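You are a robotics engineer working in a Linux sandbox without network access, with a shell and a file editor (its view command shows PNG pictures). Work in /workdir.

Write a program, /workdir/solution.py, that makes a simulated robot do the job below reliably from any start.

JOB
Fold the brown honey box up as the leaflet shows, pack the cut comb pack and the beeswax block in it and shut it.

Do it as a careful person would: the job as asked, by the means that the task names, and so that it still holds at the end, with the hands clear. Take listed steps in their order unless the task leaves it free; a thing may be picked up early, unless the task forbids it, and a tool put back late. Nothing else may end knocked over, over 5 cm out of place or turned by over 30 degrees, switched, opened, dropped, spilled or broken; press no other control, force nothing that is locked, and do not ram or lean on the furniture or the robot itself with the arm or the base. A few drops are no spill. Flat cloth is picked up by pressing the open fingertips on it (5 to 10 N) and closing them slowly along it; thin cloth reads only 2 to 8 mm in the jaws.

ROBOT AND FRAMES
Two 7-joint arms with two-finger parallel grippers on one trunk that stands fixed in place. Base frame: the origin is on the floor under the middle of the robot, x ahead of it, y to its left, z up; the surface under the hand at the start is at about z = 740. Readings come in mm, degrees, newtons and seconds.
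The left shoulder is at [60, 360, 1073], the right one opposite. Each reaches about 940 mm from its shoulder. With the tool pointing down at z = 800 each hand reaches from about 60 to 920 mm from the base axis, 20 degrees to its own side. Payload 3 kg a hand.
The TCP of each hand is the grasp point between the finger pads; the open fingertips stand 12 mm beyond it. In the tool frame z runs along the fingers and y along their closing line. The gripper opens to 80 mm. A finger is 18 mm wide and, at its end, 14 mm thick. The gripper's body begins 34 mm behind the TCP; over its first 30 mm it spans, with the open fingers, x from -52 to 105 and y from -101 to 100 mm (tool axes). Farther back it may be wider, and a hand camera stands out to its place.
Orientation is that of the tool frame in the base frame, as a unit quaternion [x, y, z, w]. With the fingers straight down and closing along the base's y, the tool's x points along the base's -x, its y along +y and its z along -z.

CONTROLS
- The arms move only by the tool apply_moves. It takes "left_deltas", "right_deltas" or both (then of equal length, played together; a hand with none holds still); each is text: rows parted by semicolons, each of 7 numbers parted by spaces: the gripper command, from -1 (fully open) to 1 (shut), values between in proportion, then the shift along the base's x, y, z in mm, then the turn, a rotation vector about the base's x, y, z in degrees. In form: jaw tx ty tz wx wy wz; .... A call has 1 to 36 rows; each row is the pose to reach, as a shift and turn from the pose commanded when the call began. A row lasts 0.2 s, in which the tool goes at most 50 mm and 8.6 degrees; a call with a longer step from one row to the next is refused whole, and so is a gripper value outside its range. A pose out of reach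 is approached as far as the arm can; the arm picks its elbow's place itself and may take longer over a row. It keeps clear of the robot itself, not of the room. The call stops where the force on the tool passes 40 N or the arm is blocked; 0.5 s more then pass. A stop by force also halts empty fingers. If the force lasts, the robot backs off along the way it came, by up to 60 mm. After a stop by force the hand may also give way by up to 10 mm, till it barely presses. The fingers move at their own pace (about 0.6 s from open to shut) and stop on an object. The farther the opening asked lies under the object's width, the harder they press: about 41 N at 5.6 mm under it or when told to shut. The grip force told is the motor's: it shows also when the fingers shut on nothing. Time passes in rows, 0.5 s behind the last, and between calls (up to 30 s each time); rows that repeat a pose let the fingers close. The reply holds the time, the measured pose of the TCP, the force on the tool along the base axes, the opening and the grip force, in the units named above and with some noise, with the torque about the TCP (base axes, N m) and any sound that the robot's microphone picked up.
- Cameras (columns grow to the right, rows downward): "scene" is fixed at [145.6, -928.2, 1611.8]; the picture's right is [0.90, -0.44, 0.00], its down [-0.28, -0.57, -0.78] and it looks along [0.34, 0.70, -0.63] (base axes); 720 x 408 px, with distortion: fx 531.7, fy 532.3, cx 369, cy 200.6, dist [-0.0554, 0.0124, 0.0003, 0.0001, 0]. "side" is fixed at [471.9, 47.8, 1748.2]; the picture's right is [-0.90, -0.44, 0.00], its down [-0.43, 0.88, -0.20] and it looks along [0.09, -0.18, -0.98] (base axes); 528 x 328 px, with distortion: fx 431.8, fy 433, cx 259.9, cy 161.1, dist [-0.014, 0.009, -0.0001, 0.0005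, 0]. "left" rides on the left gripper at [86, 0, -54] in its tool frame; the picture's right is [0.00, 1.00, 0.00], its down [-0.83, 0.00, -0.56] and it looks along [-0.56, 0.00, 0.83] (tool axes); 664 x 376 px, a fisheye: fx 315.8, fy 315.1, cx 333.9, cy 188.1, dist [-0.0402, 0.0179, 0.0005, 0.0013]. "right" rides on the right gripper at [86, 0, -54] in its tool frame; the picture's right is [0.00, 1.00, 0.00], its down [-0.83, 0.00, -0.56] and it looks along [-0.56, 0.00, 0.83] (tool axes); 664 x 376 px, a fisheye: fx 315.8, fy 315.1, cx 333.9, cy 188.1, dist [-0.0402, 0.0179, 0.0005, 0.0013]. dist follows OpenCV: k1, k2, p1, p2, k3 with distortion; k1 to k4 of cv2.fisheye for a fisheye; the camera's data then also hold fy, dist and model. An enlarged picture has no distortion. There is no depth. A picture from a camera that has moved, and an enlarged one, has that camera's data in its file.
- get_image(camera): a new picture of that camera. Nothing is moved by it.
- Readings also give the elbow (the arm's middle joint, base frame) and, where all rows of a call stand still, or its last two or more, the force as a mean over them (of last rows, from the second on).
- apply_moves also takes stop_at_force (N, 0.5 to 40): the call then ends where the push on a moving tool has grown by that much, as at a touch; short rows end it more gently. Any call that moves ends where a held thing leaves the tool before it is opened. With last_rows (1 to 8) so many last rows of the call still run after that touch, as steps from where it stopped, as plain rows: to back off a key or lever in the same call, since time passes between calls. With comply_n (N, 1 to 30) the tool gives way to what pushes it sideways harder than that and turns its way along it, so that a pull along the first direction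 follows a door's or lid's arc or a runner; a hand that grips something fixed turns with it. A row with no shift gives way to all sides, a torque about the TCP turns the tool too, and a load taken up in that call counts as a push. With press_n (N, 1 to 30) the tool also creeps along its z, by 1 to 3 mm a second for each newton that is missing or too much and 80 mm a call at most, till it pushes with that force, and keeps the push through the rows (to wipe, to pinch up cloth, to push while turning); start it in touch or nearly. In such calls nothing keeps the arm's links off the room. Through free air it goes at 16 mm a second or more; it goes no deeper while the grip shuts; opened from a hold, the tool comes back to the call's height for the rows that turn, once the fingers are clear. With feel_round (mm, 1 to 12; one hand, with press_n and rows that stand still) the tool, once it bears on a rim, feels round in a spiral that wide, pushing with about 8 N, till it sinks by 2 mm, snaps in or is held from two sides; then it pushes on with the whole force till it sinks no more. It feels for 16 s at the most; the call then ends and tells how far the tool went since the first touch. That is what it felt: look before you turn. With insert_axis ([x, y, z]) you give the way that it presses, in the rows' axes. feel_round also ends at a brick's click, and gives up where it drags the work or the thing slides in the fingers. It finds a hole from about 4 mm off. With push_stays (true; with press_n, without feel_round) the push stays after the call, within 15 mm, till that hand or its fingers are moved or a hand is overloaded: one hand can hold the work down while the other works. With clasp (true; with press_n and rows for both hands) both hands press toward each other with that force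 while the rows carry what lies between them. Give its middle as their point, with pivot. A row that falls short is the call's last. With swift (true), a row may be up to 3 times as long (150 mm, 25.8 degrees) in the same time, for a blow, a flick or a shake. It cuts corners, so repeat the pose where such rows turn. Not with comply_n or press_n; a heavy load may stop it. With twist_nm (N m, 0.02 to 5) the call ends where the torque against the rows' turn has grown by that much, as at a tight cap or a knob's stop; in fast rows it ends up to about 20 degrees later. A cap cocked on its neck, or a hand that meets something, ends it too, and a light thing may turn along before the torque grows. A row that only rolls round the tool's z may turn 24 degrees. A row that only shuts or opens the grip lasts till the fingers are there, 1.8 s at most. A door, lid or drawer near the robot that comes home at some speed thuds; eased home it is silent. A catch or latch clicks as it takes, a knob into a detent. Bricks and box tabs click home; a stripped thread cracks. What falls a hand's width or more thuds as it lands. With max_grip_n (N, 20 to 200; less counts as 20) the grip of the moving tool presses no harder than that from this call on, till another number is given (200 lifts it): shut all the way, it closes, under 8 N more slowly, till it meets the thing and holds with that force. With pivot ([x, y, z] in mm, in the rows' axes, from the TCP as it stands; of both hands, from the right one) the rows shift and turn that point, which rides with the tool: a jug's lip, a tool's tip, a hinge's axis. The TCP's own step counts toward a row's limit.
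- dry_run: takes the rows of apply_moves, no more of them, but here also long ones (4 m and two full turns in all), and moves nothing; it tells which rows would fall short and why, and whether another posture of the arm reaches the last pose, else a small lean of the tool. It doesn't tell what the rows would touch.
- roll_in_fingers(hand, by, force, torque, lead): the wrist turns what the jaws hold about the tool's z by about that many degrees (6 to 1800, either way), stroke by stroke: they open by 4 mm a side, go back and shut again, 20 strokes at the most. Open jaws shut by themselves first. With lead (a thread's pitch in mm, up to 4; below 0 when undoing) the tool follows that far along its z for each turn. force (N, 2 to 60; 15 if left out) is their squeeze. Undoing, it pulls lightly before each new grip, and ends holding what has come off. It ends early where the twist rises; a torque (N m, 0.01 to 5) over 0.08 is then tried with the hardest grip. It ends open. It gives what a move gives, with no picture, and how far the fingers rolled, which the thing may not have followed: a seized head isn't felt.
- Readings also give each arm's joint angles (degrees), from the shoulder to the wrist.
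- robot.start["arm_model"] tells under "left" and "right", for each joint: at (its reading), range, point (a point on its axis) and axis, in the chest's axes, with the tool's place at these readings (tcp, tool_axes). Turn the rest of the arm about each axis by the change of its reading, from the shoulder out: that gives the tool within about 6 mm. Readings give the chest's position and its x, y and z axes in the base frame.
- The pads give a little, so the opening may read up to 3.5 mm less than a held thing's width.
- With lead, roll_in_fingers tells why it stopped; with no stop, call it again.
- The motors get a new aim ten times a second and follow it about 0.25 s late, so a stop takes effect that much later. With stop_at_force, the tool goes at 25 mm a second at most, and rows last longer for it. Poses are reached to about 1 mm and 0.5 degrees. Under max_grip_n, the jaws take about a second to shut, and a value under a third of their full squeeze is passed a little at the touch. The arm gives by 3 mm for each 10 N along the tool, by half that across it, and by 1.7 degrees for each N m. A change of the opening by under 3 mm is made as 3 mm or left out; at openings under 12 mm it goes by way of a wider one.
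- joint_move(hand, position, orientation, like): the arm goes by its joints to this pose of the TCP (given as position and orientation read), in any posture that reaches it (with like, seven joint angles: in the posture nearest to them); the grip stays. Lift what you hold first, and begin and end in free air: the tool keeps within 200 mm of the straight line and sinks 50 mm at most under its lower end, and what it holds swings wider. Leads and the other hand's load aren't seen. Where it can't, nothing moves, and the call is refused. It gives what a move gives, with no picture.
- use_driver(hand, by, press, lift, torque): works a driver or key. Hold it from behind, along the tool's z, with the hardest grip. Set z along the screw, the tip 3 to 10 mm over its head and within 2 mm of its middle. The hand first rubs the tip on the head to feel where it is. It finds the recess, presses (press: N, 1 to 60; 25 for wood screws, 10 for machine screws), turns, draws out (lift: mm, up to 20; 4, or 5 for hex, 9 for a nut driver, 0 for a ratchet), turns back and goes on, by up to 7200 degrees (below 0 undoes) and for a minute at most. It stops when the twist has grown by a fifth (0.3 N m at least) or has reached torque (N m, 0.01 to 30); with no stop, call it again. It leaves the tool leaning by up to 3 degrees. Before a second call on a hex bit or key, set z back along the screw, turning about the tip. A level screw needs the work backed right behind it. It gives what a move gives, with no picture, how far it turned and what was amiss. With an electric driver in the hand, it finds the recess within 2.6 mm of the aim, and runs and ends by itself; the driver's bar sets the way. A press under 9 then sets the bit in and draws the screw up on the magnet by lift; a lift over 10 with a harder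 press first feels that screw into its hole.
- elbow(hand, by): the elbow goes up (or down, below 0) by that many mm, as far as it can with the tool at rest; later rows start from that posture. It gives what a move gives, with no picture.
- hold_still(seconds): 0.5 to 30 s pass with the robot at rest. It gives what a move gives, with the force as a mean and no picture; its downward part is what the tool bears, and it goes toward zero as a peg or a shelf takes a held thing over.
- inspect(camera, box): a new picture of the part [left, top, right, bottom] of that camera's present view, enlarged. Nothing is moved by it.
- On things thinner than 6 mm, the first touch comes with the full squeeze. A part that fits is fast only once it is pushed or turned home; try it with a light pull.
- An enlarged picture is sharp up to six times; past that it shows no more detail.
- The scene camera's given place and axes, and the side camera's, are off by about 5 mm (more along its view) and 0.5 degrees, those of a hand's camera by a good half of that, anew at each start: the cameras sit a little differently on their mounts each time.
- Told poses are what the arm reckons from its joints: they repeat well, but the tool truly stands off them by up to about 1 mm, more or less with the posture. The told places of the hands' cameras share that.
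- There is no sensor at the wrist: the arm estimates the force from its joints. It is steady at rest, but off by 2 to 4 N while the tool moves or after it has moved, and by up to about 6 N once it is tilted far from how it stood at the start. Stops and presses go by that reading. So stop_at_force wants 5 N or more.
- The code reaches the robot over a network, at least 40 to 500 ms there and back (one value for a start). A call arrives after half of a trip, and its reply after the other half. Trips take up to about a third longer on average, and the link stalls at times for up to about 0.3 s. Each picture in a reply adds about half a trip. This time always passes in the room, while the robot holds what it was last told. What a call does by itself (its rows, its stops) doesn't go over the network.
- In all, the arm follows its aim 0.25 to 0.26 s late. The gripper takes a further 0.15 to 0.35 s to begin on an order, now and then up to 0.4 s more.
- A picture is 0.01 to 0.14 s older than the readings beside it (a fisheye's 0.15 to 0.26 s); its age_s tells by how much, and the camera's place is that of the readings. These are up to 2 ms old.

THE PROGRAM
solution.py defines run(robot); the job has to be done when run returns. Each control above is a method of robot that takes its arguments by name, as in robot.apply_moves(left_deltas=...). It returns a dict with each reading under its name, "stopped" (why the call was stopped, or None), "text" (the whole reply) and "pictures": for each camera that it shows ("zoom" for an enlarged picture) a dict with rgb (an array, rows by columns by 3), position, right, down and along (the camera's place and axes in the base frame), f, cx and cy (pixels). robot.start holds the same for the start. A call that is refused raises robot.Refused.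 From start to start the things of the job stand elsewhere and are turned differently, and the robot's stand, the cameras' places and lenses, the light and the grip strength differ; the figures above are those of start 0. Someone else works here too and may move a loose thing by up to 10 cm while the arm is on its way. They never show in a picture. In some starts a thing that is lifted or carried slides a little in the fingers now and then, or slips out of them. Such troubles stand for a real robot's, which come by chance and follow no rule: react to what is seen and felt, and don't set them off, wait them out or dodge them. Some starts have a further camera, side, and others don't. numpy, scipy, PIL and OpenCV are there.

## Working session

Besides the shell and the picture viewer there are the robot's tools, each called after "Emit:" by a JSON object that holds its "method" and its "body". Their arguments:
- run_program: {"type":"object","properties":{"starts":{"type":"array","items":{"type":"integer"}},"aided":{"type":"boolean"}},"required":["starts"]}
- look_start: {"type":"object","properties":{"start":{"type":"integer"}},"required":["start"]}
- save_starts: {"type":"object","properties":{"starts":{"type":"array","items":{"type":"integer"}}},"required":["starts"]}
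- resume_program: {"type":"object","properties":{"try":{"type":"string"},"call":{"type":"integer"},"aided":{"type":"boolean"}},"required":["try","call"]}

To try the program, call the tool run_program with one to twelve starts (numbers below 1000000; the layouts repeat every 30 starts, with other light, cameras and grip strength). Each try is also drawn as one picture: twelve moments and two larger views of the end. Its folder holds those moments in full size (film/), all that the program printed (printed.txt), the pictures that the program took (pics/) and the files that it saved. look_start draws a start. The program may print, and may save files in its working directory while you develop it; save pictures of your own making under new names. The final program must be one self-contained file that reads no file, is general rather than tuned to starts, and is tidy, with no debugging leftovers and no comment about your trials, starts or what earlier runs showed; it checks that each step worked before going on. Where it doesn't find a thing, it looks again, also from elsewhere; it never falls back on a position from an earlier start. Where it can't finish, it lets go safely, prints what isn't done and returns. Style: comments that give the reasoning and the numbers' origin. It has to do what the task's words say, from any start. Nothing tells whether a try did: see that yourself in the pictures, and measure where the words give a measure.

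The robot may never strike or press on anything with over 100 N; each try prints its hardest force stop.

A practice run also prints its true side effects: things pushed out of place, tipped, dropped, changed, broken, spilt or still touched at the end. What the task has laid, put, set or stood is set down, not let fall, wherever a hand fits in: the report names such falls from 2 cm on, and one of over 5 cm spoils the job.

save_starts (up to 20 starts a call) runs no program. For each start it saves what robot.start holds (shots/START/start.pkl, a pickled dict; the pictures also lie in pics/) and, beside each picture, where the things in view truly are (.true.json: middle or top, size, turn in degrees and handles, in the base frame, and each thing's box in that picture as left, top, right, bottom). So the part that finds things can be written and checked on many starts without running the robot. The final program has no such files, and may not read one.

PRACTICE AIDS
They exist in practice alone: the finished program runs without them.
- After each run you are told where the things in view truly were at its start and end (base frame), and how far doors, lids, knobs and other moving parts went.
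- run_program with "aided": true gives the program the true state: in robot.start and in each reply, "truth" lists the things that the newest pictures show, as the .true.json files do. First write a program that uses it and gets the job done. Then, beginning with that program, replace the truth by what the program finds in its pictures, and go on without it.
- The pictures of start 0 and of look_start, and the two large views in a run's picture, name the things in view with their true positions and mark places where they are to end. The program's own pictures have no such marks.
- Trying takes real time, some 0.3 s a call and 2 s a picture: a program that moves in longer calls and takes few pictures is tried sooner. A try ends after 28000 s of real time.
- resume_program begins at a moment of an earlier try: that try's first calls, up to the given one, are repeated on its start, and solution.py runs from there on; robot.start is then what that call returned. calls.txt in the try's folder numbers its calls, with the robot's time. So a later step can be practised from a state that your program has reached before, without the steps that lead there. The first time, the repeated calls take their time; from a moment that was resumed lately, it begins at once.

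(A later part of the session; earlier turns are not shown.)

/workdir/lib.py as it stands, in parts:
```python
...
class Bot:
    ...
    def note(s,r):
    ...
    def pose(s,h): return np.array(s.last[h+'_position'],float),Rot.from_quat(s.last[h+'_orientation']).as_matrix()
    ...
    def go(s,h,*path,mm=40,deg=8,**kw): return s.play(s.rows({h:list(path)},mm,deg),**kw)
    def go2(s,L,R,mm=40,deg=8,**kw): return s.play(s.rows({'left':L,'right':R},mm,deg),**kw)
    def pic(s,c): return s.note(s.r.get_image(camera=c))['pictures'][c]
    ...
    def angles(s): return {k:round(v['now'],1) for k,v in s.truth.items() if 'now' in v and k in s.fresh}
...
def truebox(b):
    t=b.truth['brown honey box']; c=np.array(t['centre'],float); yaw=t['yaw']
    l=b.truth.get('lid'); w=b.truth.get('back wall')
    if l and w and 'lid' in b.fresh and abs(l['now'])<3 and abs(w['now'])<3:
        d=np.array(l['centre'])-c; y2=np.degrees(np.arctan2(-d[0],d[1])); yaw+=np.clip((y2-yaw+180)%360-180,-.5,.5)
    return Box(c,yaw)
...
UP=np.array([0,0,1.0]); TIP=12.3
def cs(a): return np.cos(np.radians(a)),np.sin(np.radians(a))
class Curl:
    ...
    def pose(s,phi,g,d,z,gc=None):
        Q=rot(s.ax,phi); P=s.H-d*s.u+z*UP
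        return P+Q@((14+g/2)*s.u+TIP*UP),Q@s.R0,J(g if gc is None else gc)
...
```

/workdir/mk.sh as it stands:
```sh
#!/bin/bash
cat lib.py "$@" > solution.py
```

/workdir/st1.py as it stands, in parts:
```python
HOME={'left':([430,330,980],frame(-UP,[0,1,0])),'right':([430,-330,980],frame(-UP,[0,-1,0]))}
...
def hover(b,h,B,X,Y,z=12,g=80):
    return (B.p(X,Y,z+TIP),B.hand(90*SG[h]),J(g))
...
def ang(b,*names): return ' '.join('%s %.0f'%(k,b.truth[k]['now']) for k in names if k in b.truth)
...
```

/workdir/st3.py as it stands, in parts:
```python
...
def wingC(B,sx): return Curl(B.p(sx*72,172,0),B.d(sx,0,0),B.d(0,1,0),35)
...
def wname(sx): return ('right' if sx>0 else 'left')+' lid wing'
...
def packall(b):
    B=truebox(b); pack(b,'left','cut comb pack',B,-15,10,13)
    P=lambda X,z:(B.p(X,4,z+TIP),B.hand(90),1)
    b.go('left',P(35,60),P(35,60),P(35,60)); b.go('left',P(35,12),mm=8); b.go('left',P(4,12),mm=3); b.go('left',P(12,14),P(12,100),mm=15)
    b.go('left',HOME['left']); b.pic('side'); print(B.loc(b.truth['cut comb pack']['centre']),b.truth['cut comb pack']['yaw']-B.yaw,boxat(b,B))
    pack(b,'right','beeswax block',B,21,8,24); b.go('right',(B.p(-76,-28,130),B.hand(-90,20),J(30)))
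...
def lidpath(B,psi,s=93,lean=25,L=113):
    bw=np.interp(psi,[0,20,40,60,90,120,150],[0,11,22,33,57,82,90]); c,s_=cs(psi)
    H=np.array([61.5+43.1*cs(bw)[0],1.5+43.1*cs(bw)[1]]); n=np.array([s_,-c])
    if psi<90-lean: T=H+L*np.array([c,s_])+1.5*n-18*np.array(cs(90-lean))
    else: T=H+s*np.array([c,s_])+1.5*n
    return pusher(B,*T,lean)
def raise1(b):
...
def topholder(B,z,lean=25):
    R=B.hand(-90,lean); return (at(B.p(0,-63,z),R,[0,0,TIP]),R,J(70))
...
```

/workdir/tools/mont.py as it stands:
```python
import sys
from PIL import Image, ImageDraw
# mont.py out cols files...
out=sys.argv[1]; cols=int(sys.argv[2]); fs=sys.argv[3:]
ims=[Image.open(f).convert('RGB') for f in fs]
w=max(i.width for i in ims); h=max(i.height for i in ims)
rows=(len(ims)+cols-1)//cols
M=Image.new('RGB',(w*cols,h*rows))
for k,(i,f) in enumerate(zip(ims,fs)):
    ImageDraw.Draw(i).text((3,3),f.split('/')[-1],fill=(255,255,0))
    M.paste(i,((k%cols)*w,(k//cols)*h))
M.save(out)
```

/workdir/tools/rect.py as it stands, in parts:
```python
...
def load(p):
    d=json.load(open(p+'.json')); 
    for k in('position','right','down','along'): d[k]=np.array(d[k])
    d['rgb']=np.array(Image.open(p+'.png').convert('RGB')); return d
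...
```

View /workdir/start0/pics/000_side.png

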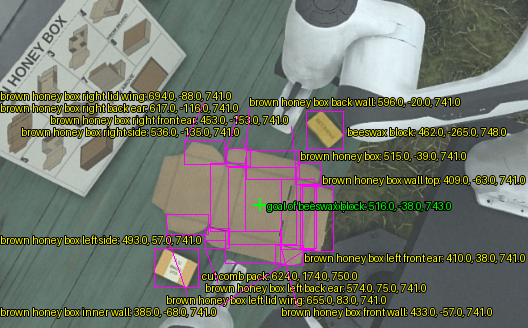

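```bash
cd /workdir; python3 -c "
import json
d=json.load(open('shots/5/pics/000_side.true.json')) if __import__('os').path.exists('shots/5/pics/000_side.true.json') else None
for t in d['things']: print(t)
print({k:v for k,v in d.items() if k!='things'})
" | cut -c1-330; tail -45 runs/032_start5/log.txt | cut -c1-220
```

```text
{'name': 'brown honey box', 'centre': [481.0, -61.0, 741.0], 'size': [153.0, 123.0, 3.0], 'yaw': -90.0, 'tilt': 0, 'foot_top_z': [740.0, 743.0], 'box': [218, 141, 277, 194]}
{'name': 'cut comb pack', 'centre': [527.0, 220.0, 750.0], 'size': [82.0, 56.0, 20.0], 'yaw': -14.0, 'tilt': 0, 'foot_top_z': [740.0, 760.0], 'box': [151, 174, 172, 203]}
{'name': 'brown honey box inside', 'top': [483.0, -61.0, 743.0], 'size': [126.0, 86.0], 'yaw': -90.0}
{'name': 'beeswax block', 'centre': [529.0, -324.0, 748.0], 'size': [80.0, 48.0, 17.0], 'yaw': 92.0, 'tilt': 0, 'foot_top_z': [740.0, 757.0], 'box': [300, 111, 327, 134]}
{'name': 'brown honey box left lid wing', 'centre': [645.0, 28.0, 741.0], 'handles': [[654.0, 39.0, 741.0]], 'moves': 'turns', 'axis': [1.0, 0.01, 0.0], 'pivot': [642.0, 12.0, 741.0], 'now': 0.0, 'shut_open': [90.0, 0.0], 'box': [194, 120, 214, 147]}
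{'name': 'brown honey box left back ear', 'centre': [563.0, 38.0, 741.0], 'handles': [[581.0, 29.0, 741.0]], 'moves': 'turns', 'axis': [0.01, -1.0, 0.0], 'pivot': [539.0, 38.0, 741.0], 'now': 0.0, 'shut_open': [90.0, 0.0], 'box': [204, 148, 218, 165]}
{'name': 'brown honey box left side', 'centre': [481.0, 37.0, 741.0], 'moves': 'turns', 'axis': [1.0, 0.01, 0.0], 'pivot': [481.0, 16.0, 741.0], 'now': 0.0, 'shut_open': [90.0, 0.0], 'box': [207, 160, 233, 199]}
{'name': 'brown honey box right back ear', 'centre': [565.0, -158.0, 741.0], 'handles': [[583.0, -154.0, 741.0]], 'moves': 'turns', 'axis': [0.01, -1.0, 0.0], 'pivot': [540.0, -159.0, 741.0], 'now': 0.0, 'shut_open': [90.0, 0.0], 'box': [257, 125, 272, 141]}
{'name': 'brown honey box lid', 'centre': [643.0, -60.0, 741.0], 'moves': 'turns', 'axis': [0.01, -1.0, 0.0], 'pivot': [586.0, -60.0, 741.0], 'now': -0.0, 'shut_open': [90.0, 0.0], 'box': [202, 101, 255, 148]}
{'name': 'brown honey box back wall', 'centre': [565.0, -60.0, 741.0], 'moves': 'turns', 'axis': [0.01, -1.0, 0.0], 'pivot': [543.0, -61.0, 741.0], 'now': -0.0, 'shut_open': [90.0, 0.0], 'box': [213, 129, 261, 159]}
{'name': 'brown honey box right side', 'centre': [482.0, -159.0, 741.0], 'moves': 'turns', 'axis': [-1.0, -0.01, 0.0], 'pivot': [482.0, -137.0, 741.0], 'now': 0.0, 'shut_open': [90.0, 0.0], 'box': [262, 137, 288, 174]}
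{'name': 'brown honey box lid flap', 'centre': [716.0, -59.0, 741.0], 'handles': [[726.0, -59.0, 741.0]], 'moves': 'turns', 'axis': [0.01, -1.0, 0.0], 'pivot': [699.0, -59.0, 741.0], 'now': 0.0, 'shut_open': [90.0, 0.0], 'box': [203, 95, 239, 117]}
{'name': 'brown honey box right lid wing', 'centre': [646.0, -148.0, 741.0], 'handles': [[656.0, -159.0, 741.0]], 'moves': 'turns', 'axis': [-1.0, -0.01, 0.0], 'pivot': [643.0, -132.0, 741.0], 'now': 0.0, 'shut_open': [90.0, 0.0], 'box': [242, 103, 258, 129]}
{'name': 'leaflet', 'centre': [885.0, -42.0, 873.0], 'size': [420.0, 193.0, 265.0], 'yaw': -87.0, 'tilt': 0, 'foot_top_z': [740.0, 1005.0], 'box': [96, -8, 262, 105]}
{'name': 'brown honey box left front ear', 'centre': [395.0, 36.0, 741.0], 'handles': [[374.0, 27.0, 741.0]], 'moves': 'turns', 'axis': [-0.01, 1.0, 0.0], 'pivot': [422.0, 37.0, 741.0], 'now': -0.0, 'shut_open': [90.0, 0.0], 'box': [222, 194, 239, 214]}
{'name': 'brown honey box right front ear', 'centre': [397.0, -160.0, 741.0], 'handles': [[376.0, -155.0, 741.0]], 'moves': 'turns', 'axis': [-0.01, 1.0, 0.0], 'pivot': [424.0, -160.0, 741.0], 'now': -0.0, 'shut_open': [90.0, 0.0], 'box': [277, 169, 292, 189]}
{'time_s': 0.0}
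 570.6 packall:322 box 463 -53 742 y2.5 t0 L(12.2 4.0 100.3)(12.2 4.0 100.3) g0.0 f17.5 F(0 -0 1) e0 
 574.2 packall:323 box 463 -53 742 y2.5 t0 L(-14.4 383.3 227.9)(-14.4 383.3 227.9) g0.0 f17.7 F(-1 -1 0) e2 
 576.0 pack:315 box 463 -53 742 y2.5 t0 R(-21.0 -395.1 68.8)(-100.4 -391.7 68.8) g79.5 f0.1 F(-1 1 -2) e1 
 577.9 pack:315 box 463 -53 742 y2.5 t0 R(-20.2 -395.1 8.6)(-99.6 -391.6 8.4) g79.5 f0.1 F(-1 1 -1) e1 
 579.6 pack:315 box 463 -53 742 y2.5 t0 R(-36.4 -394.4 8.5)(-83.9 -392.3 8.5) g47.5 f22.0 F(-1 1 -1) e1 
 584.3 pack:317 box 463 -53 742 y2.5 t0 R(44.3 4.1 70.5)(-3.2 4.1 70.5) g47.5 f22.0 F(-1 0 -4) e1 
 586.4 pack:317 box 463 -53 742 y2.5 t0 R(44.4 4.3 28.9)(-3.1 4.3 28.9) g47.5 f21.7 F(-0 0 -0) e0 
 587.8 pack:317 box 463 -53 742 y2.5 t0 R(44.4 4.0 24.2)(-3.1 4.0 24.2) g47.5 f21.7 F(-1 2 -2) e0 
 589.0 pack:317 box 463 -53 741 y2.5 t0 R(46.3 4.0 24.2)(-5.2 4.0 24.2) g51.5 f0.1 F(-1 2 -1) e0 
 591.3 pack:317 box 463 -53 741 y2.5 t0 R(46.7 3.8 69.1)(-4.8 3.8 69.1) g51.5 f0.1 F(1 -1 -2) e0 
 593.1 packall:324 box 463 -53 741 y2.5 t0 R(-60.9 -23.7 118.5)(-91.4 -23.7 118.4) g30.5 f0.1 F(-0 1 -4) e0 
 595.7 raise1:338 box 463 -53 741 y2.5 t0 L(0.2 268.4 87.9)(0.2 268.4 87.9) g0.0 f17.2 F(0 -1 0) e0 R(-61.7 -44.4 69.6)(-92.2 -44.4 69.5) g30.5 f0.1 F(0 0 -2) e1 
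 597.7 raise1:338 box 463 -53 741 y2.5 t0 R(-61.6 -28.6 25.1)(-91.7 -28.5 24.8) g30.1 f0.0 F(-3 -3 8) e3 
 598.9 raise1:338 box 463 -53 741 y2.1 t0 R(-75.0 -28.6 25.2)(-77.8 -28.6 25.1) g2.8 f22.2 F(-1 0 6) e3 wt=81
 601.0 raise1:339 box 463 -54 751 y2.9 t9 R(-75.5 -30.7 30.1)(-78.3 -30.7 30.1) g2.8 f21.7 F(-1 2 2) e2 ls=90
 604.0 raise1:340 box 463 -54 750 y2.9 t8 L(1.2 217.6 14.8)(1.2 217.6 14.8) g0.0 f17.7 F(-0 -1 1) e1 
 606.3 raise1:341 box 463 -54 741 y2.0 t0 L(-1.5 212.6 29.6)(-1.5 212.6 29.6) g0.0 f17.1 F(-0 3 -0) e1 R(-74.6 -28.6 24.6)(-77.4 -28.6 24.6) g2.8 f22.5 F(-6 -8 16) e6 l=9 bw=11
 607.9 raise1:342 box 464 -54 741 y2.0 t0 L(-2.7 202.9 52.0)(-2.7 202.9 52.0) g0.0 f17.4 F(1 2 -0) e1 l=14 bw=16
 609.7 raise1:342 box 464 -54 741 y2.0 t0 L(-2.3 189.6 72.2)(-2.3 189.6 72.2) g0.0 f17.2 F(-0 1 -0) e1 l=20 bw=21
 612.0 raise1:342 box 464 -54 741 y2.0 t0 L(-1.5 173.0 89.9)(-1.5 173.0 89.9) g0.0 f17.2 F(-0 3 2) e1 l=24 bw=27 lbe=82
 613.7 raise1:342 box 464 -54 741 y2.0 t0 L(-1.5 154.3 105.2)(-1.5 154.3 105.2) g0.0 f16.8 F(1 1 -1) e1 l=28 bw=33 lbe=84 rbe=82
 621.0 raise1:344 box 464 -54 741 y2.0 t0 L(-1.8 208.9 33.8)(-1.8 208.9 33.8) g0.0 f17.7 F(-1 -1 1) e2 l=12 bw=14 lbe=82 rbe=83
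 622.3 raise1:345 box 464 -54 741 y2.0 t0 R(-62.3 -26.8 24.6)(-91.7 -27.0 24.5) g29.4 f0.0 F(-3 -1 3) e3 
 624.1 raise1:345 box 464 -54 741 y2.0 t0 R(-62.8 -47.7 78.3)(-92.5 -47.9 78.2) g29.7 f0.1 F(-1 1 -2) e1 rbe=82
 625.4 close:350 box 464 -54 741 y2.0 t0 R(34.4 -62.2 50.4)(-35.3 -62.7 50.5) g69.7 f0.2 F(-2 -0 -0) e1 
 627.6 close:350 box 464 -54 741 y2.0 t0 R(34.3 -62.2 44.9)(-35.4 -62.4 45.0) g69.7 f0.0 F(-4 1 13) e5 
 629.8 close:351 box 464 -54 741 y2.0 t0 L(1.4 188.0 71.6)(1.4 188.0 71.6) g0.0 f17.4 F(1 -0 0) e1 l=18 bw=23
 632.1 close:351 box 464 -54 742 y2.0 t0 L(0.6 153.0 104.7)(0.6 153.0 104.7) g0.0 f16.9 F(0 0 0) e1 fw=90 l=28 ls=89 bw=33 lbe=83
 633.9 close:351 box 464 -54 743 y2.0 t1 L(1.1 123.3 113.1)(1.1 123.3 113.1) g0.0 f17.5 F(-1 1 1) e1 l=32 bw=43 rbe=84
 635.5 close:351 box 464 -54 742 y2.0 t1 L(1.3 95.4 113.3)(1.3 95.4 113.3) g0.0 f17.7 F(1 1 1) e1 l=31 bw=57 rbe=86
 637.2 close:351 box 464 -54 741 y2.0 t0 L(1.5 71.5 107.0)(1.5 71.5 107.0) g0.0 f17.4 F(1 1 0) e2 fw=89 l=29 bw=71 rbe=88
 638.7 close:351 box 464 -54 741 y2.0 t0 L(0.7 48.9 100.5)(0.7 48.9 100.5) g0.0 f16.4 F(0 1 1) e1 l=28 bw=85 lbe=89 rbe=89
 640.7 close:351 box 464 -55 742 y2.0 t1 L(1.2 28.8 90.6)(1.2 28.8 90.6) g0.0 f17.4 F(2 2 2) e1 fw=90 l=40 bw=91 lbe=90 rbe=90
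 644.2 close:352 box 464 -57 741 y2.0 t0 R(34.4 -139.3 119.7)(-35.3 -139.5 119.8) g69.7 f0.0 F(-1 1 -2) e1 fw=89 l=38
 646.1 close:353 box 465 -65 741 y2.0 t0 L(0.9 26.4 85.3)(0.9 26.4 85.3) g0.0 f17.2 F(-2 3 9) e4 l=44 rlw=75 rs=88
 647.7 close:353 box 468 -73 741 y2.0 t0 L(0.7 26.7 84.6)(0.7 26.7 84.6) g0.0 f17.0 F(-1 8 25) e13 llw=81 l=45 rlw=73 rbe=91
 649.0 close:353 box 467 -80 741 y2.0 t0 L(-2.0 31.0 84.8)(8.0 31.0 84.9) g10.0 f0.0 F(1 0 1) e18 l=43 rbe=90 STOP stopped in row 2 (left hand): the force on the tool passed its limit at 40 N (th
 651.4 close:353 box 471 -84 741 y1.0 t0 L(-0.8 33.6 81.2)(-0.8 33.6 81.2) g0.0 f0.2 F(1 -0 3) e20 l=44 rlw=72 STOP stopped in row 8 (left hand): the force on the tool passed its limit at 42 N (th
 653.7 close:353 box 473 -87 741 y1.0 t0 L(-2.8 35.9 79.0)(-2.8 35.9 79.0) g0.0 f0.0 F(1 -1 4) e23  STOP stopped in row 9 (left hand): the force on the tool passed its limit at 40 N (th
 655.9 close:353 box 475 -90 741 y1.0 t0 L(-3.6 37.4 77.8)(-3.5 37.4 77.8) g0.1 f0.4 F(0 -0 2) e28 rlw=71 STOP stopped in row 8 (left hand): the force on the tool passed its limit at 41 N (th
 658.2 close:353 box 476 -93 741 y1.0 t0 L(-4.2 39.2 75.7)(-4.2 39.2 75.7) g0.0 f0.0 F(-0 -0 4) e32  STOP stopped in row 9 (left hand): the force on the tool passed its limit at 42 N (th
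 660.5 close:353 box 478 -97 741 y1.0 t0 L(-5.3 42.7 73.5)(-5.2 42.7 73.5) g0.1 f0.3 F(0 -0 4) e33 l=43 STOP stopped in row 9 (left hand): the force on the tool passed its limit at 40 N (th
 667.7 close:354 box 479 -113 741 y3.0 t0 L(-4.5 59.5 83.5)(-4.5 59.5 83.5) g0.0 f0.1 F(-0 -1 0) e1 l=31 bw=82 lbe=89 rbe=89
 670.4 close:354 box 479 -113 741 y3.0 t0 L(-4.5 59.5 133.1)(-4.5 59.5 133.1) g0.0 f0.0 F(-0 -1 -0) e1 bw=74 lbe=88 rbe=88
 678.6 run:357 box 479 -113 741 y3.0 t0 L(-25.9 445.6 228.0)(-25.9 445.6 228.0) g0.0 f0.0 F(-0 -2 1) e1 R(-26.3 -215.9 227.1)(-95.9 -212.4 227.3) g69.7 f0.1 F(-0 1 -4) e1 l=23 lbe=85 rbe=85
```

View /workdir/runs/032_start5/film.png

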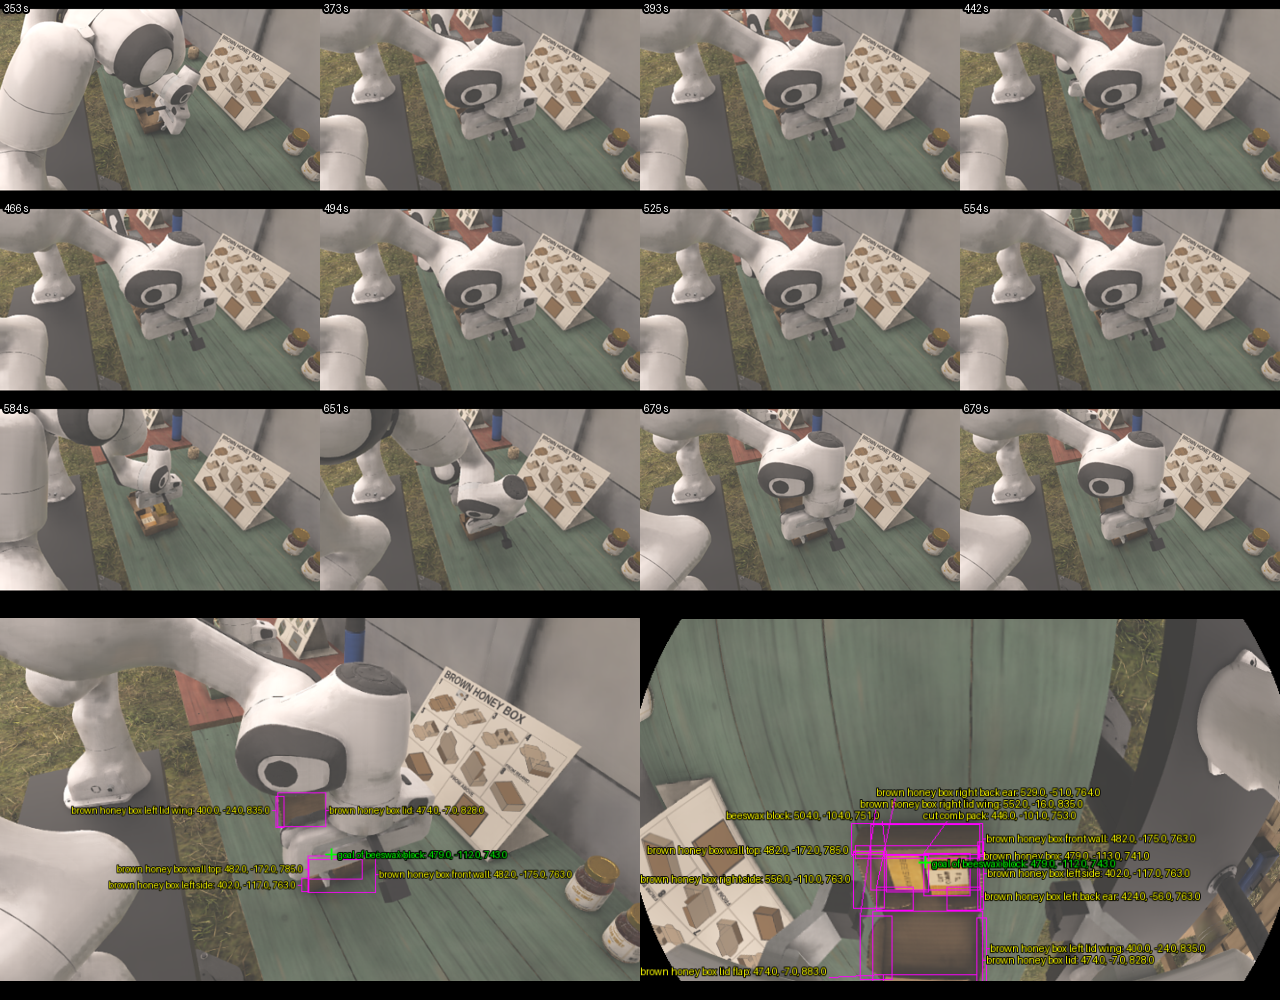

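```bash
cd /workdir; sed -n '/^def curlpath/,$p' runs/031_start5/solution.py; tail -52 runs/031_start5/log.txt | cut -c1-170
```

```text
 393.0 bite:162 box 465 -47 742 y1.8 t0 L(37.6 172.8 2.6)(106.4 172.4 0.8) g68.8 f1.3 F(-2 4 27) e10 
 398.6 bite:164 box 465 -47 742 y1.8 t0 L(38.0 172.6 2.5)(106.1 172.1 0.7) g68.2 f8.2 F(-2 3 25) e10 
 399.8 bite:164 box 461 -48 742 y2.1 t0 L(49.5 173.0 2.9)(107.9 172.5 1.1) g58.4 f0.5 F(-1 0 3) e11 lf=1 STOP stopped in row 1 (left hand): the force on the tool passed i
 401.1 bite:164 box 461 -48 742 y2.1 t0 L(48.7 172.8 2.6)(106.5 172.1 1.2) g57.8 f2.0 F(-2 3 28) e10 
 402.3 bite:164 box 461 -48 742 y2.1 t0 L(48.6 172.8 2.6)(105.7 172.1 1.2) g57.1 f7.8 F(-2 3 29) e10 rlw=10
 410.6 longstroke:297 box 461 -48 742 y2.5 t0 L(50.0 172.2 8.0)(69.1 172.0 19.2) g22.1 f0.2 F(7 -1 23) e8 rlw=112
 413.1 longstroke:297 box 461 -48 742 y2.5 t0 L(50.1 172.1 8.2)(60.4 171.9 14.0) g11.8 f0.0 F(4 -0 22) e8 rlw=137
 420.6 longstroke:303 box 459 -48 742 y2.5 t0 L(49.6 171.8 8.2)(85.8 171.4 29.1) g41.7 f0.1 F(-1 -1 17) e6 rlw=79
 422.0 longstroke:303 box 459 -47 742 y2.8 t0 L(49.6 171.7 13.4)(87.2 170.8 35.4) g43.6 f0.1 F(-0 -0 1) e1 
 423.9 longstroke:303 box 459 -47 742 y2.8 t0 L(37.6 172.5 91.1)(117.2 170.3 91.1) g79.6 f0.0 F(0 -0 0) e0 
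 425.6 fold:309 box 459 -47 742 y2.8 t0 L(-127.7 172.6 69.8)(-58.1 172.3 70.2) g69.6 f0.1 F(-0 -0 1) e1 
 427.1 bite:161 box 459 -47 742 y2.8 t0 L(-111.0 171.7 67.8)(-54.4 171.6 69.2) g56.6 f0.0 F(-1 -0 1) e1 
 428.3 bite:161 box 459 -47 742 y2.8 t0 L(-110.8 172.0 4.8)(-54.2 171.9 6.6) g56.6 f0.0 F(0 -1 -0) e0 
 430.2 bite:161 box 459 -47 742 y2.8 t0 L(-110.2 172.0 0.4)(-54.0 172.1 2.6) g56.2 f0.0 F(-3 1 8) e2 
 431.4 bite:162 box 459 -47 742 y2.8 t0 L(-106.4 171.6 0.8)(-57.4 171.6 2.6) g49.0 f6.1 F(-3 1 9) e3 
 433.1 bite:162 box 459 -47 742 y2.8 t0 L(-106.4 171.5 0.4)(-57.4 171.6 2.4) g49.0 f6.1 F(-4 6 32) e11 llw=0
 438.7 bite:164 box 459 -47 742 y2.8 t0 L(-106.3 171.5 0.5)(-57.5 171.6 2.3) g48.8 f15.0 F(-5 6 32) e11 
 441.7 stroke1:173 box 460 -48 742 y3.2 t0 L(-101.4 172.8 18.0)(-57.2 172.5 4.5) g46.2 f8.3 F(-6 3 26) e8 llw=30
 443.6 stroke1:175 box 462 -47 742 y2.8 t0 L(-106.4 172.2 11.6)(-64.0 172.2 8.1) g42.5 f0.0 F(1 0 -0) e1 llw=11
 445.1 bite:161 box 462 -47 742 y2.8 t0 L(-110.9 171.8 20.9)(-32.4 171.9 21.7) g78.5 f0.0 F(0 -1 1) e0 
 446.0 bite:161 box 462 -47 742 y2.8 t0 L(-110.6 171.5 6.1)(-32.1 171.8 6.9) g78.5 f0.0 F(1 -1 1) e0 
 447.8 bite:161 box 462 -47 742 y2.8 t0 L(-110.1 171.4 1.4)(-31.7 171.6 3.0) g78.4 f0.1 F(1 -1 6) e2 
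 449.0 bite:162 box 462 -48 742 y2.5 t0 L(-106.8 171.7 1.8)(-37.8 172.2 3.0) g69.0 f2.8 F(-1 1 7) e3 llw=12
 450.7 bite:162 box 463 -48 742 y2.8 t0 L(-106.4 172.2 0.5)(-37.3 172.4 2.5) g69.1 f3.8 F(-5 5 27) e10 llw=10
 456.3 bite:164 box 463 -48 742 y2.8 t0 L(-106.4 172.1 0.5)(-37.4 172.3 2.5) g69.0 f11.3 F(-5 5 27) e10 
 464.4 longstroke:297 box 463 -48 742 y2.8 t0 L(-60.6 172.3 21.2)(-36.0 172.2 7.6) g28.1 f0.0 F(-5 2 24) e7 llw=123
 466.2 longstroke:297 box 463 -48 742 y2.8 t0 L(-54.5 171.9 17.1)(-35.9 171.9 7.2) g21.0 f0.1 F(-5 1 25) e7 llw=141 rlw=76
 473.7 longstroke:303 box 463 -48 742 y2.8 t0 L(-80.5 172.1 32.6)(-35.8 172.0 7.9) g51.1 f0.1 F(-2 1 17) e5 llw=82
 475.1 longstroke:303 box 463 -47 742 y2.8 t0 L(-82.7 171.8 40.5)(-35.7 171.5 14.0) g53.9 f0.1 F(1 -1 -2) e0 
 476.9 longstroke:303 box 463 -47 742 y2.8 t0 L(-108.7 171.7 93.6)(-28.8 171.5 94.0) g79.9 f0.1 F(-0 -0 -0) e1 
 479.9 run:318 box 463 -47 742 y2.8 t0 L(-0.2 150.3 117.4)(-0.1 230.2 117.8) g79.9 f0.1 F(1 -1 -1) e0 
 481.0 fold:309 box 463 -47 742 y2.8 t0 L(-0.8 203.6 70.0)(-0.5 273.4 70.4) g69.8 f0.0 F(0 -1 2) e1 
 482.5 bite:161 box 463 -47 742 y2.8 t0 L(-0.1 199.4 69.2)(0.1 255.3 68.0) g55.9 f0.0 F(-0 0 0) e0 
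 483.5 bite:161 box 463 -47 742 y2.8 t0 L(0.2 199.8 6.7)(0.4 255.6 5.5) g55.9 f0.0 F(0 -0 -0) e0 
 485.4 bite:161 box 463 -47 742 y2.8 t0 L(-0.4 199.5 2.9)(-0.1 255.0 1.3) g55.5 f0.1 F(-3 1 8) e3 
 486.6 bite:162 box 463 -49 742 y2.5 t0 L(-1.0 206.0 2.9)(-1.1 252.3 1.7) g46.3 f4.0 F(-2 1 10) e3 lf=2 rbe=81
 488.2 bite:162 box 463 -49 742 y2.5 t0 L(-1.0 206.0 2.5)(-1.0 252.3 0.9) g46.3 f3.4 F(-7 4 31) e11 lf=1
 493.9 bite:164 box 463 -49 742 y2.5 t0 L(-0.7 205.9 2.6)(-0.8 252.1 0.8) g46.2 f11.4 F(-6 4 31) e11 
 496.9 stroke1:173 box 463 -49 742 y2.5 t0 L(-0.5 205.7 4.7)(-0.6 247.4 18.3) g43.8 f6.1 F(-5 6 26) e9 lf=31
 498.8 stroke1:175 box 463 -51 742 y2.5 t0 L(-1.0 210.8 7.5)(-1.4 251.8 11.2) g41.2 f0.0 F(0 -0 -1) e1 lf=12
 500.3 bite:161 box 463 -51 742 y2.5 t0 L(0.4 177.2 21.3)(0.4 254.4 20.9) g77.2 f0.1 F(0 -0 0) e1 
 501.2 bite:161 box 463 -51 742 y2.5 t0 L(-0.4 177.9 6.6)(-0.2 255.1 6.2) g77.2 f0.0 F(-0 -0 1) e0 
 503.0 bite:161 box 463 -51 741 y2.5 t0 L(-0.1 177.8 2.9)(0.1 254.5 1.9) g76.7 f0.0 F(-2 2 9) e3 
 504.2 bite:162 box 463 -52 742 y2.5 t0 L(0.7 182.5 2.8)(1.0 252.0 2.1) g69.5 f5.9 F(-2 2 10) e3 
 505.9 bite:162 box 463 -52 742 y2.5 t0 L(0.5 182.5 2.4)(0.7 252.0 0.4) g69.6 f6.6 F(-6 6 28) e10 lf=10
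 511.5 bite:164 box 463 -52 742 y2.5 t0 L(0.5 182.4 2.4)(0.7 251.9 0.4) g69.5 f14.9 F(-5 5 28) e10 
 519.4 longstroke:297 box 464 -52 741 y2.5 t0 L(0.5 181.3 8.1)(0.4 207.0 22.8) g29.6 f0.1 F(-3 6 25) e8 lf=120
 525.4 longstroke:297 box 464 -53 741 y2.5 t0 L(0.8 183.1 3.7)(0.9 196.0 6.0) g13.1 f0.2 F(-3 7 22) e9 lf=172
 536.9 longstroke:303 box 464 -54 741 y2.5 t0 L(0.8 181.6 8.4)(0.7 218.5 29.4) g42.4 f0.0 F(-1 0 16) e6 lf=103 iw=98
 538.3 longstroke:303 box 463 -53 742 y2.5 t0 L(-0.0 181.9 13.8)(-0.1 220.3 36.3) g44.5 f0.0 F(-0 -2 -0) e0 
 540.2 longstroke:303 box 463 -53 742 y2.5 t0 L(0.3 170.2 91.1)(0.4 249.7 91.1) g79.5 f0.1 F(-0 -2 1) e1 
 543.3 run:319 box 463 -53 742 y2.5 t0 L(-56.3 386.0 227.2)(23.1 382.3 227.4) g79.5 f0.1 F(0 -2 0) e1 
```

```bash
cd /workdir; sed -n '/^def longstroke/,$p' runs/031_start5/solution.py; tail -3 runs/031_start5/calls.txt | cut -c1-200; tail -3 runs/032_start5/calls.txt | cut -c1-200
```

```text
def longstroke(b,h,C,d,th0,th1,name,phi=30,hold=4,fine=True,back=80):
    ask,d1,f0,g1=bite(b,h,C,d,th0); c0=C.L*cs(th0)[1]-1
    def fg(t):
        c,s_=cs(t)
        if t<=90+phi: return C.solve(t,c0,d1,phi) if t<100 else (phi,C.L*cs(t-phi)[0]+d1*cs(phi)[0]-14+1.5*cs(t-phi)[1])
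        r=d1*cs(phi)[1]; x,z=d1+r*c+1.5*s_,r*s_-1.5*c-0.5; return np.degrees(np.arctan2(z,x)),np.hypot(x,z)-14
    W=[]
    for t in np.linspace(th0,th1,int((th1-th0)/3)+2)[1:]:
        f,g=fg(t); k=np.interp(t,[40,90],[5.5,1.5])
        W.append(C.pose(f,g,d1,sink(f)+np.interp(t,[30,60],[0,2.5]),min(ask,g-k)))
    if fine:
        for i in range(0,len(W),9): b.go(h,*W[i:i+9])
    else: b.go(h,*W)
    f2=b.last[h+'_finger_force']; a=ang(b,name); g2=b.gap(h)
    b.note(b.r.hold_still(seconds=hold))
    W=[]
    for t in np.linspace(th1,back,12)[1:]:
        f,g=fg(max(t,90+phi)); g=fg(t)[1]; W.append(C.pose(f,g,d1,-5))
    b.go(h,*W); p,R=b.cmd[h]; b.go(h,(p+12*UP,R),mm=3); b.go(h,(p+45*UP+12*C.u,R,-1),(p+80*UP+15*C.u,C.R0))
    print('ls f %.1f'%f2,a,'->',ang(b,name))
def wingC(B,sx): return Curl(B.p(sx*72,172,0),B.d(sx,0,0),B.d(0,1,0),35)
def flapC(B): return Curl(B.p(0,217.5,0),B.d(0,1,0),B.d(-1,0,0),34)
def wname(sx): return ('right' if sx>0 else 'left')+' lid wing'
def fold(b,mk,name,th1,hold,back):
    b.go('left',mk(truebox(b)).pose(0,70,28,70))
    for k in range(3):
        if stroke1(b,'left',mk(truebox(b)),28,name,top=19): break
    longstroke(b,'left',mk(truebox(b)),50,b.truth[name]['now'],th1,name,hold=hold,back=back,fine=False)
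def run(robot):
    b=Bot(robot); b.pic('side'); B=truebox(b)
    b.go2([hover(b,'left',B,0,170,80)],[HOME['right']])
    for sx in (1,-1):
        fold(b,lambda B:wingC(B,sx),wname(sx),135,4,75); print(boxat(b,B))
    B=truebox(b); b.go('left',(B.p(0,190,130),B.hand(180))); fold(b,flapC,'lid flap',172,8,95); print(boxat(b,B))
    b.go('left',HOME['left']); b.pic('side')
234 540.2 s apply_moves
235 543.3 s apply_moves
236 543.4 s get_image
299 678.8 s get_image
300 679.0 s get_image
301 679.2 s inspect
```

```bash
cd /workdir; cat > exp/e19.py <<'EOF'
def overpath(C,d,th0,th1,phi=27,gend=15):
    # inner finger on the parent at d, outer pad drives the panel
    W=[]; r=d*cs(phi)[1]
    for t in np.linspace(th0,th1,int((th1-th0)/3)+2)[1:]:
        c,s_=cs(t)
        if t<=90+phi: f,g=phi,C.L*cs(t-phi)[0]+d*cs(phi)[0]-14+1.5*cs(t-phi)[1]
        else:
            x,z=d+r*c+1.5*s_,r*s_-1.5*c-1.5; f,g=np.degrees(np.arctan2(z,x)),np.hypot(x,z)-14
        W.append((t,f,g))
    return W
def refold(b,C,name,th1,d=48,hold=4):
    h='left'; W=overpath(C,d,80,th1); print([tuple(np.round(w,1)) for w in W[-2:]])
    b.go(h,C.pose(0,70,d,70),C.pose(20,62,d,20),C.pose(20,62,d,6)); b.go(h,C.pose(20,62,d,-5),mm=1.5)
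    b.go(h,*[C.pose(f,g,d,-6,g-1.5) for t,f,g in W]); a=ang(b,wname(1),wname(-1)); b.note(b.r.hold_still(seconds=hold))
    b.go(h,*[C.pose(max(f,20),g,d,-5) for t,f,g in W[::-2]]); p,R=b.cmd[h]; b.go(h,(p+12*UP,R),mm=3); b.go(h,(p+45*UP+12*C.u,R,-1),(p+80*UP+15*C.u,C.R0))
    print('refold',a,'->',ang(b,wname(1),wname(-1)))
def close(b):
    B=truebox(b)
    b.go('right',topholder(B,80,30),topholder(B,50,30)); b.go('right',topholder(B,40,30),mm=1.3)
    for psi in (40,60,75,90,105,120,130,140,150,155,160,165,170,175,180,183):
        r=b.go('left',lidpath(B,psi,np.interp(psi,[65,110,150],[93,70,50]),np.interp(psi,[120,150],[25,35])),mm=4)
        if r['stopped']: break
    b.note(b.r.hold_still(seconds=3)); print(b.angles()); p,R=b.cmd['left']; b.go('left',(p+10*UP,R),mm=2); b.go('left',(p+60*UP+B.d(0,40,0),R),mm=5); b.note(b.r.hold_still(seconds=5)); print(b.angles())
    b.go('right',topholder(B,80,30),mm=5)
def run(robot):
    b=Bot(robot); b.pic('side')
    b.go('left',hover(b,'left',truebox(b),0,170,90))
    for sx in (1,-1): refold(b,wingC(truebox(b),sx),wname(sx),160)
    b.go('left',HOME['left']); b.pic('side')
    packall(b); b.pic('side'); raise1(b); close(b)
    b.go2([HOME['left']],[HOME['right']]); b.pic('side'); print(b.angles())
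EOF
./mk.sh st1.py st2.py st3.py exp/e19.py
```

```text
(no output)
```

Emit:
{"method": "resume_program", "body": {"try": "031_start5", "call": 236, "aided": true}}

```text
start 5: the program ran to its end; ended at 722 s after 81 calls; force stops 0; side effects: none; picture: runs/034_start5/film.png
truly, at the start (base frame, mm): brown honey box middle [481.0, -61.0, 741.0], turned -90.0 degrees; cut comb pack middle [527.0, 220.0, 750.0], turned -14.0 degrees; brown honey box inside top [483.0, -61.0, 743.0], turned -90.0 degrees; beeswax block middle [529.0, -324.0, 748.0], turned 92.0 degrees; brown honey box left lid wing middle [645.0, 28.0, 741.0], turned to 0.0 degrees (shut 90.0, open 0.0); brown honey box left back ear middle [563.0, 38.0, 741.0], turned to 0.0 degrees (shut 90.0, open 0.0); brown honey box left side middle [481.0, 37.0, 741.0], turned to 0.0 degrees (shut 90.0, open 0.0); brown honey box right back ear middle [565.0, -158.0, 741.0], turned to 0.0 degrees (shut 90.0, open 0.0); brown honey box lid middle [643.0, -60.0, 741.0], turned to -0.0 degrees (shut 90.0, open 0.0); brown honey box back wall middle [565.0, -60.0, 741.0], turned to -0.0 degrees (shut 90.0, open 0.0); brown honey box right side middle [482.0, -159.0, 741.0], turned to 0.0 degrees (shut 90.0, open 0.0); brown honey box lid flap middle [716.0, -59.0, 741.0], turned to 0.0 degrees (shut 90.0, open 0.0); brown honey box right lid wing middle [646.0, -148.0, 741.0], turned to 0.0 degrees (shut 90.0, open 0.0); leaflet middle [885.0, -42.0, 873.0], turned -87.0 degrees; brown honey box left front ear middle [395.0, 36.0, 741.0], turned to -0.0 degrees (shut 90.0, open 0.0); brown honey box right front ear middle [397.0, -160.0, 741.0], turned to -0.0 degrees (shut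 90.0, open 0.0)
truly, at the end (base frame, mm): brown honey box middle [464.0, -56.0, 741.0], turned 2.0 degrees; cut comb pack middle [430.0, -49.0, 753.0], turned -87.0 degrees; brown honey box inside top [464.0, -54.0, 743.0], turned 2.0 degrees; beeswax block middle [486.0, -51.0, 751.0], turned 92.0 degrees; brown honey box wall top middle [466.0, -114.0, 785.0], turned to 81.2 degrees (shut 90.0, open 0.0); brown honey box front wall middle [466.0, -117.0, 763.0], turned to 89.4 degrees (shut 90.0, open 0.0); brown honey box inner wall middle [466.0, -110.0, 764.0], turned to 97.7 degrees (shut 90.0, open 0.0); brown honey box lid flap middle [463.0, -17.0, 874.0], turned to 102.9 degrees (shut 90.0, open 0.0); brown honey box lid middle [461.0, 15.0, 829.0], turned to 55.6 degrees (shut 90.0, open 0.0); brown honey box left side middle [387.0, -58.0, 763.0], turned to 89.6 degrees (shut 90.0, open 0.0); brown honey box left lid wing middle [392.0, -3.0, 827.0], turned to 97.3 degrees (shut 90.0, open 0.0); brown honey box right side middle [541.0, -53.0, 763.0], turned to 89.6 degrees (shut 90.0, open 0.0); brown honey box right lid wing middle [535.0, 2.0, 827.0], turned to 87.6 degrees (shut 90.0, open 0.0); brown honey box back wall middle [461.0, 19.0, 759.0], turned to 52.2 degrees (shut 90.0, open 0.0); brown honey box left back ear middle [410.0, 2.0, 763.0], turned to 86.5 degrees (shut 90.0, open 0.0); brown honey box right back ear middle [514.0, 6.0, 763.0], turned to 86.5 degrees (shut 90.0, open 0.0)
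truly, parts that move: brown honey box left lid wing turns from 90 (shut) to 0 (open) degrees: 0 at the start, 0 to 165.3 on the way, 97.3 at the end; brown honey box left back ear turns from 90 (shut) to 0 (open) degrees: 0 at the start, 0 to 90.2 on the way, 86.5 at the end; brown honey box left side turns from 90 (shut) to 0 (open) degrees: 0 at the start, 0 to 89.9 on the way, 89.6 at the end; brown honey box right back ear turns from 90 (shut) to 0 (open) degrees: 0 at the start, 0 to 90.2 on the way, 86.5 at the end; brown honey box lid turns from 90 (shut) to 0 (open) degrees: -0 at the start, -0.2 to 93.4 on the way, 55.6 at the end; brown honey box back wall turns from 90 (shut) to 0 (open) degrees: -0 at the start, -0.3 to 90.7 on the way, 52.2 at the end; brown honey box right side turns from 90 (shut) to 0 (open) degrees: 0 at the start, 0 to 89.6 on the way, 89.6 at the end; brown honey box lid flap turns from 90 (shut) to 0 (open) degrees: 0 at the start, 0 to 104.1 on the way, 102.9 at the end
[(np.float64(157.0), np.float64(16.4), np.float64(15.7)), (np.float64(160.0), np.float64(14.7), np.float64(15.0))]
refold right lid wing 164 left lid wing 82 -> right lid wing 97 left lid wing 82
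[(np.float64(157.0), np.float64(16.4), np.float64(15.7)), (np.float64(160.0), np.float64(14.7), np.float64(15.0))]
refold right lid wing 85 left lid wing 165 -> right lid wing 85 left lid wing 97
cut comb pack 55.5 [-14.8   4.7  13. ] -90.5 [box [0. 0. 2.] yaw 3 tilt 0]
[-36.8   4.6  13. ] -90.5 [box [0. 0. 2.] yaw 3 tilt 0]
beeswax block 47.5 [20.2  3.1 11. ] 89.5 [box [0. 0. 1.] yaw 3 tilt 0]
back wall 11 lid 14 lid flap 103
{'lid flap': 104.1, 'wall top': 81.2, 'front wall': 89.5, 'inner wall': 97.7, 'left lid wing': 97.3, 'lid': 93.4, 'right lid wing': 87.5, 'left side': 89.6, 'right side': 89.6, 'back wall': 90.7, 'left back ear': 90.2, 'right back ear': 90.2}
{'lid flap': 102.9, 'wall top': 81.2, 'front wall': 89.9, 'inner wall': 97.7, 'left lid wing': 97.3, 'lid': 59.5, 'right lid wing': 87.6, 'left side': 89.6, 'right side': 89.6, 'back wall': 58.1, 'left back ear': 87.1, 'right back ear': 87.1}
{'lid flap': 102.9, 'wall top': 81.2, 'front wall': 89.4, 'inner wall': 97.7, 'left lid wing': 97.3, 'lid': 55.6, 'right lid wing': 87.6, 'left side': 89.6, 'right side': 89.6, 'back wall': 52.2, 'left back ear': 86.5, 'right back ear': 86.5}
```

```bash
cd /workdir; tail -22 runs/034_start5/log.txt | cut -c1-190; grep -l leaflet -r runs/00[1-4]*/solution.py; ls runs/00[1-4]*/pics
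```

```text
 673.1 close:396 box 463 -55 741 y2.0 t0 R(34.3 -63.0 49.9)(-35.4 -63.1 50.0) g69.7 f0.1 F(-1 2 0) e1 
 675.3 close:396 box 463 -55 741 y2.0 t0 R(34.8 -62.7 44.9)(-35.0 -62.8 45.0) g69.8 f0.3 F(-5 0 16) e5 
 678.3 close:398 box 463 -55 742 y2.0 t0 L(1.2 189.9 69.2)(1.2 189.9 69.2) g0.0 f17.7 F(1 1 -0) e1 l=22 bw=19
 682.1 close:398 box 463 -55 742 y2.0 t1 L(0.9 155.4 102.4)(0.9 155.4 102.4) g0.0 f17.2 F(-1 1 -1) e1 fw=90 l=32 ls=89 bw=28
 684.5 close:398 box 463 -55 743 y2.0 t2 L(0.7 124.3 112.4)(0.7 124.3 112.4) g0.0 f16.9 F(0 1 1) e1 l=37 bw=38 lbe=84 rbe=84
 686.8 close:398 box 463 -55 742 y2.0 t1 L(0.7 94.3 114.8)(0.7 94.3 114.8) g0.0 f17.1 F(0 0 0) e1 bw=53 lbe=86 rbe=86
 688.8 close:398 box 464 -55 741 y2.0 t0 L(-0.3 67.4 109.1)(-0.3 67.4 109.1) g0.0 f16.9 F(1 1 -0) e1 fw=89 bw=68 lbe=88 rbe=88
 690.9 close:398 box 464 -55 741 y2.0 t0 L(-0.4 44.3 97.9)(-0.4 44.3 97.9) g0.0 f17.1 F(1 2 3) e1 l=35 bw=84 lbe=89 rbe=89
 692.3 close:398 box 464 -55 741 y2.0 t0 L(-0.4 36.3 87.5)(-0.4 36.3 87.5) g0.0 f17.0 F(1 -0 3) e1 bw=91 lbe=90 rbe=90
 693.8 close:398 box 464 -55 741 y2.0 t0 L(-0.3 29.8 77.4)(-0.3 29.8 77.4) g0.0 f17.3 F(-0 -1 4) e1 l=47
 695.0 close:398 box 464 -55 741 y2.0 t0 L(0.1 25.4 67.4)(0.1 25.4 67.4) g0.0 f17.4 F(0 -0 6) e2 l=60 rlw=86
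 696.0 close:398 box 464 -55 741 y2.0 t0 L(0.1 23.4 63.7)(0.1 23.4 63.7) g0.0 f16.9 F(1 -1 6) e2 l=67
 697.2 close:398 box 464 -55 741 y2.0 t0 L(0.1 22.2 59.4)(0.1 22.2 59.4) g0.0 f17.0 F(2 0 5) e2 l=75 rlw=87
 698.2 close:398 box 464 -55 741 y2.0 t0 L(0.1 20.8 54.6)(0.1 20.8 54.6) g0.0 f16.8 F(1 -0 5) e1 l=83
 699.2 close:398 box 464 -55 741 y2.0 t0 L(0.2 20.7 51.3)(0.2 20.7 51.3) g0.0 f17.8 F(0 1 7) e2 l=89
 700.5 close:398 box 464 -55 741 y2.0 t0 L(0.2 20.4 48.7)(0.2 20.4 48.7) g0.0 f17.0 F(-2 4 11) e4 l=93 rlw=88
 701.5 close:398 box 464 -55 741 y2.0 t0 L(0.3 20.4 48.5)(0.3 20.4 48.5) g0.0 f17.0 F(-4 6 20) e8 ls=90 rs=90
 702.4 close:398 box 464 -55 741 y2.0 t0 L(0.3 20.3 48.4)(0.3 20.3 48.4) g0.0 f17.4 F(-4 6 27) e10 
 707.6 close:400 box 464 -56 741 y2.0 t0 L(0.1 19.6 49.3)(0.1 19.6 49.3) g0.0 f17.2 F(2 0 4) e1 fw=90 l=92
 710.9 close:400 box 464 -56 741 y2.0 t0 L(0.2 59.7 98.2)(0.2 59.7 98.2) g0.0 f17.3 F(2 -2 1) e1 l=60 bw=58 lbe=87 rbe=87
 718.7 close:401 box 464 -56 741 y2.0 t0 R(33.7 -62.3 79.2)(-36.0 -62.4 79.1) g69.7 f0.0 F(-1 2 -3) e1 fw=89
 721.3 run:408 box 464 -56 741 y2.0 t0 L(-19.5 386.6 227.4)(-19.5 386.6 227.4) g0.0 f16.8 F(0 1 -0) e1 R(-9.5 -273.4 227.9)(-79.2 -271.4 227.9) g69.7 f0.0 F(-1 2 -2) e1 l=56 bw=52 lbe=86 rbe
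runs/003_start6/pics:
000_left.json
000_left.png
000_right.json
000_right.png
000_scene.json
000_scene.png
000_side.json
000_side.png
001_zoom.json
001_zoom.png
002_zoom.json
002_zoom.png
003_zoom.json
003_zoom.png
004_zoom.json
004_zoom.png
005_zoom.json
005_zoom.png
006_zoom.json
006_zoom.png
007_zoom.json
007_zoom.png

runs/004_start5/pics:
000_left.json
000_left.png
000_right.json
000_right.png
000_scene.json
000_scene.png
000_side.json
000_side.png
002_right.json
002_right.png
003_zoom.json
003_zoom.png
004_zoom.json
004_zoom.png
005_zoom.json
005_zoom.png
006_zoom.json
006_zoom.png
009_zoom.json
009_zoom.png
010_zoom.json
010_zoom.png
012_zoom.json
012_zoom.png
013_zoom.json
013_zoom.png
```

```bash
cd /workdir; python3 tools/mont.py view/a.png 3 runs/003_start6/pics/00[1-7]_zoom.png runs/004_start5/pics/01[0-3]_zoom.png; python3 -c "
from PIL import Image
i=Image.open('view/a.png'); print(i.size); i.thumbnail((1500,1500)); i.save('view/a.png')"
```

```text
(2160, 1644)
```

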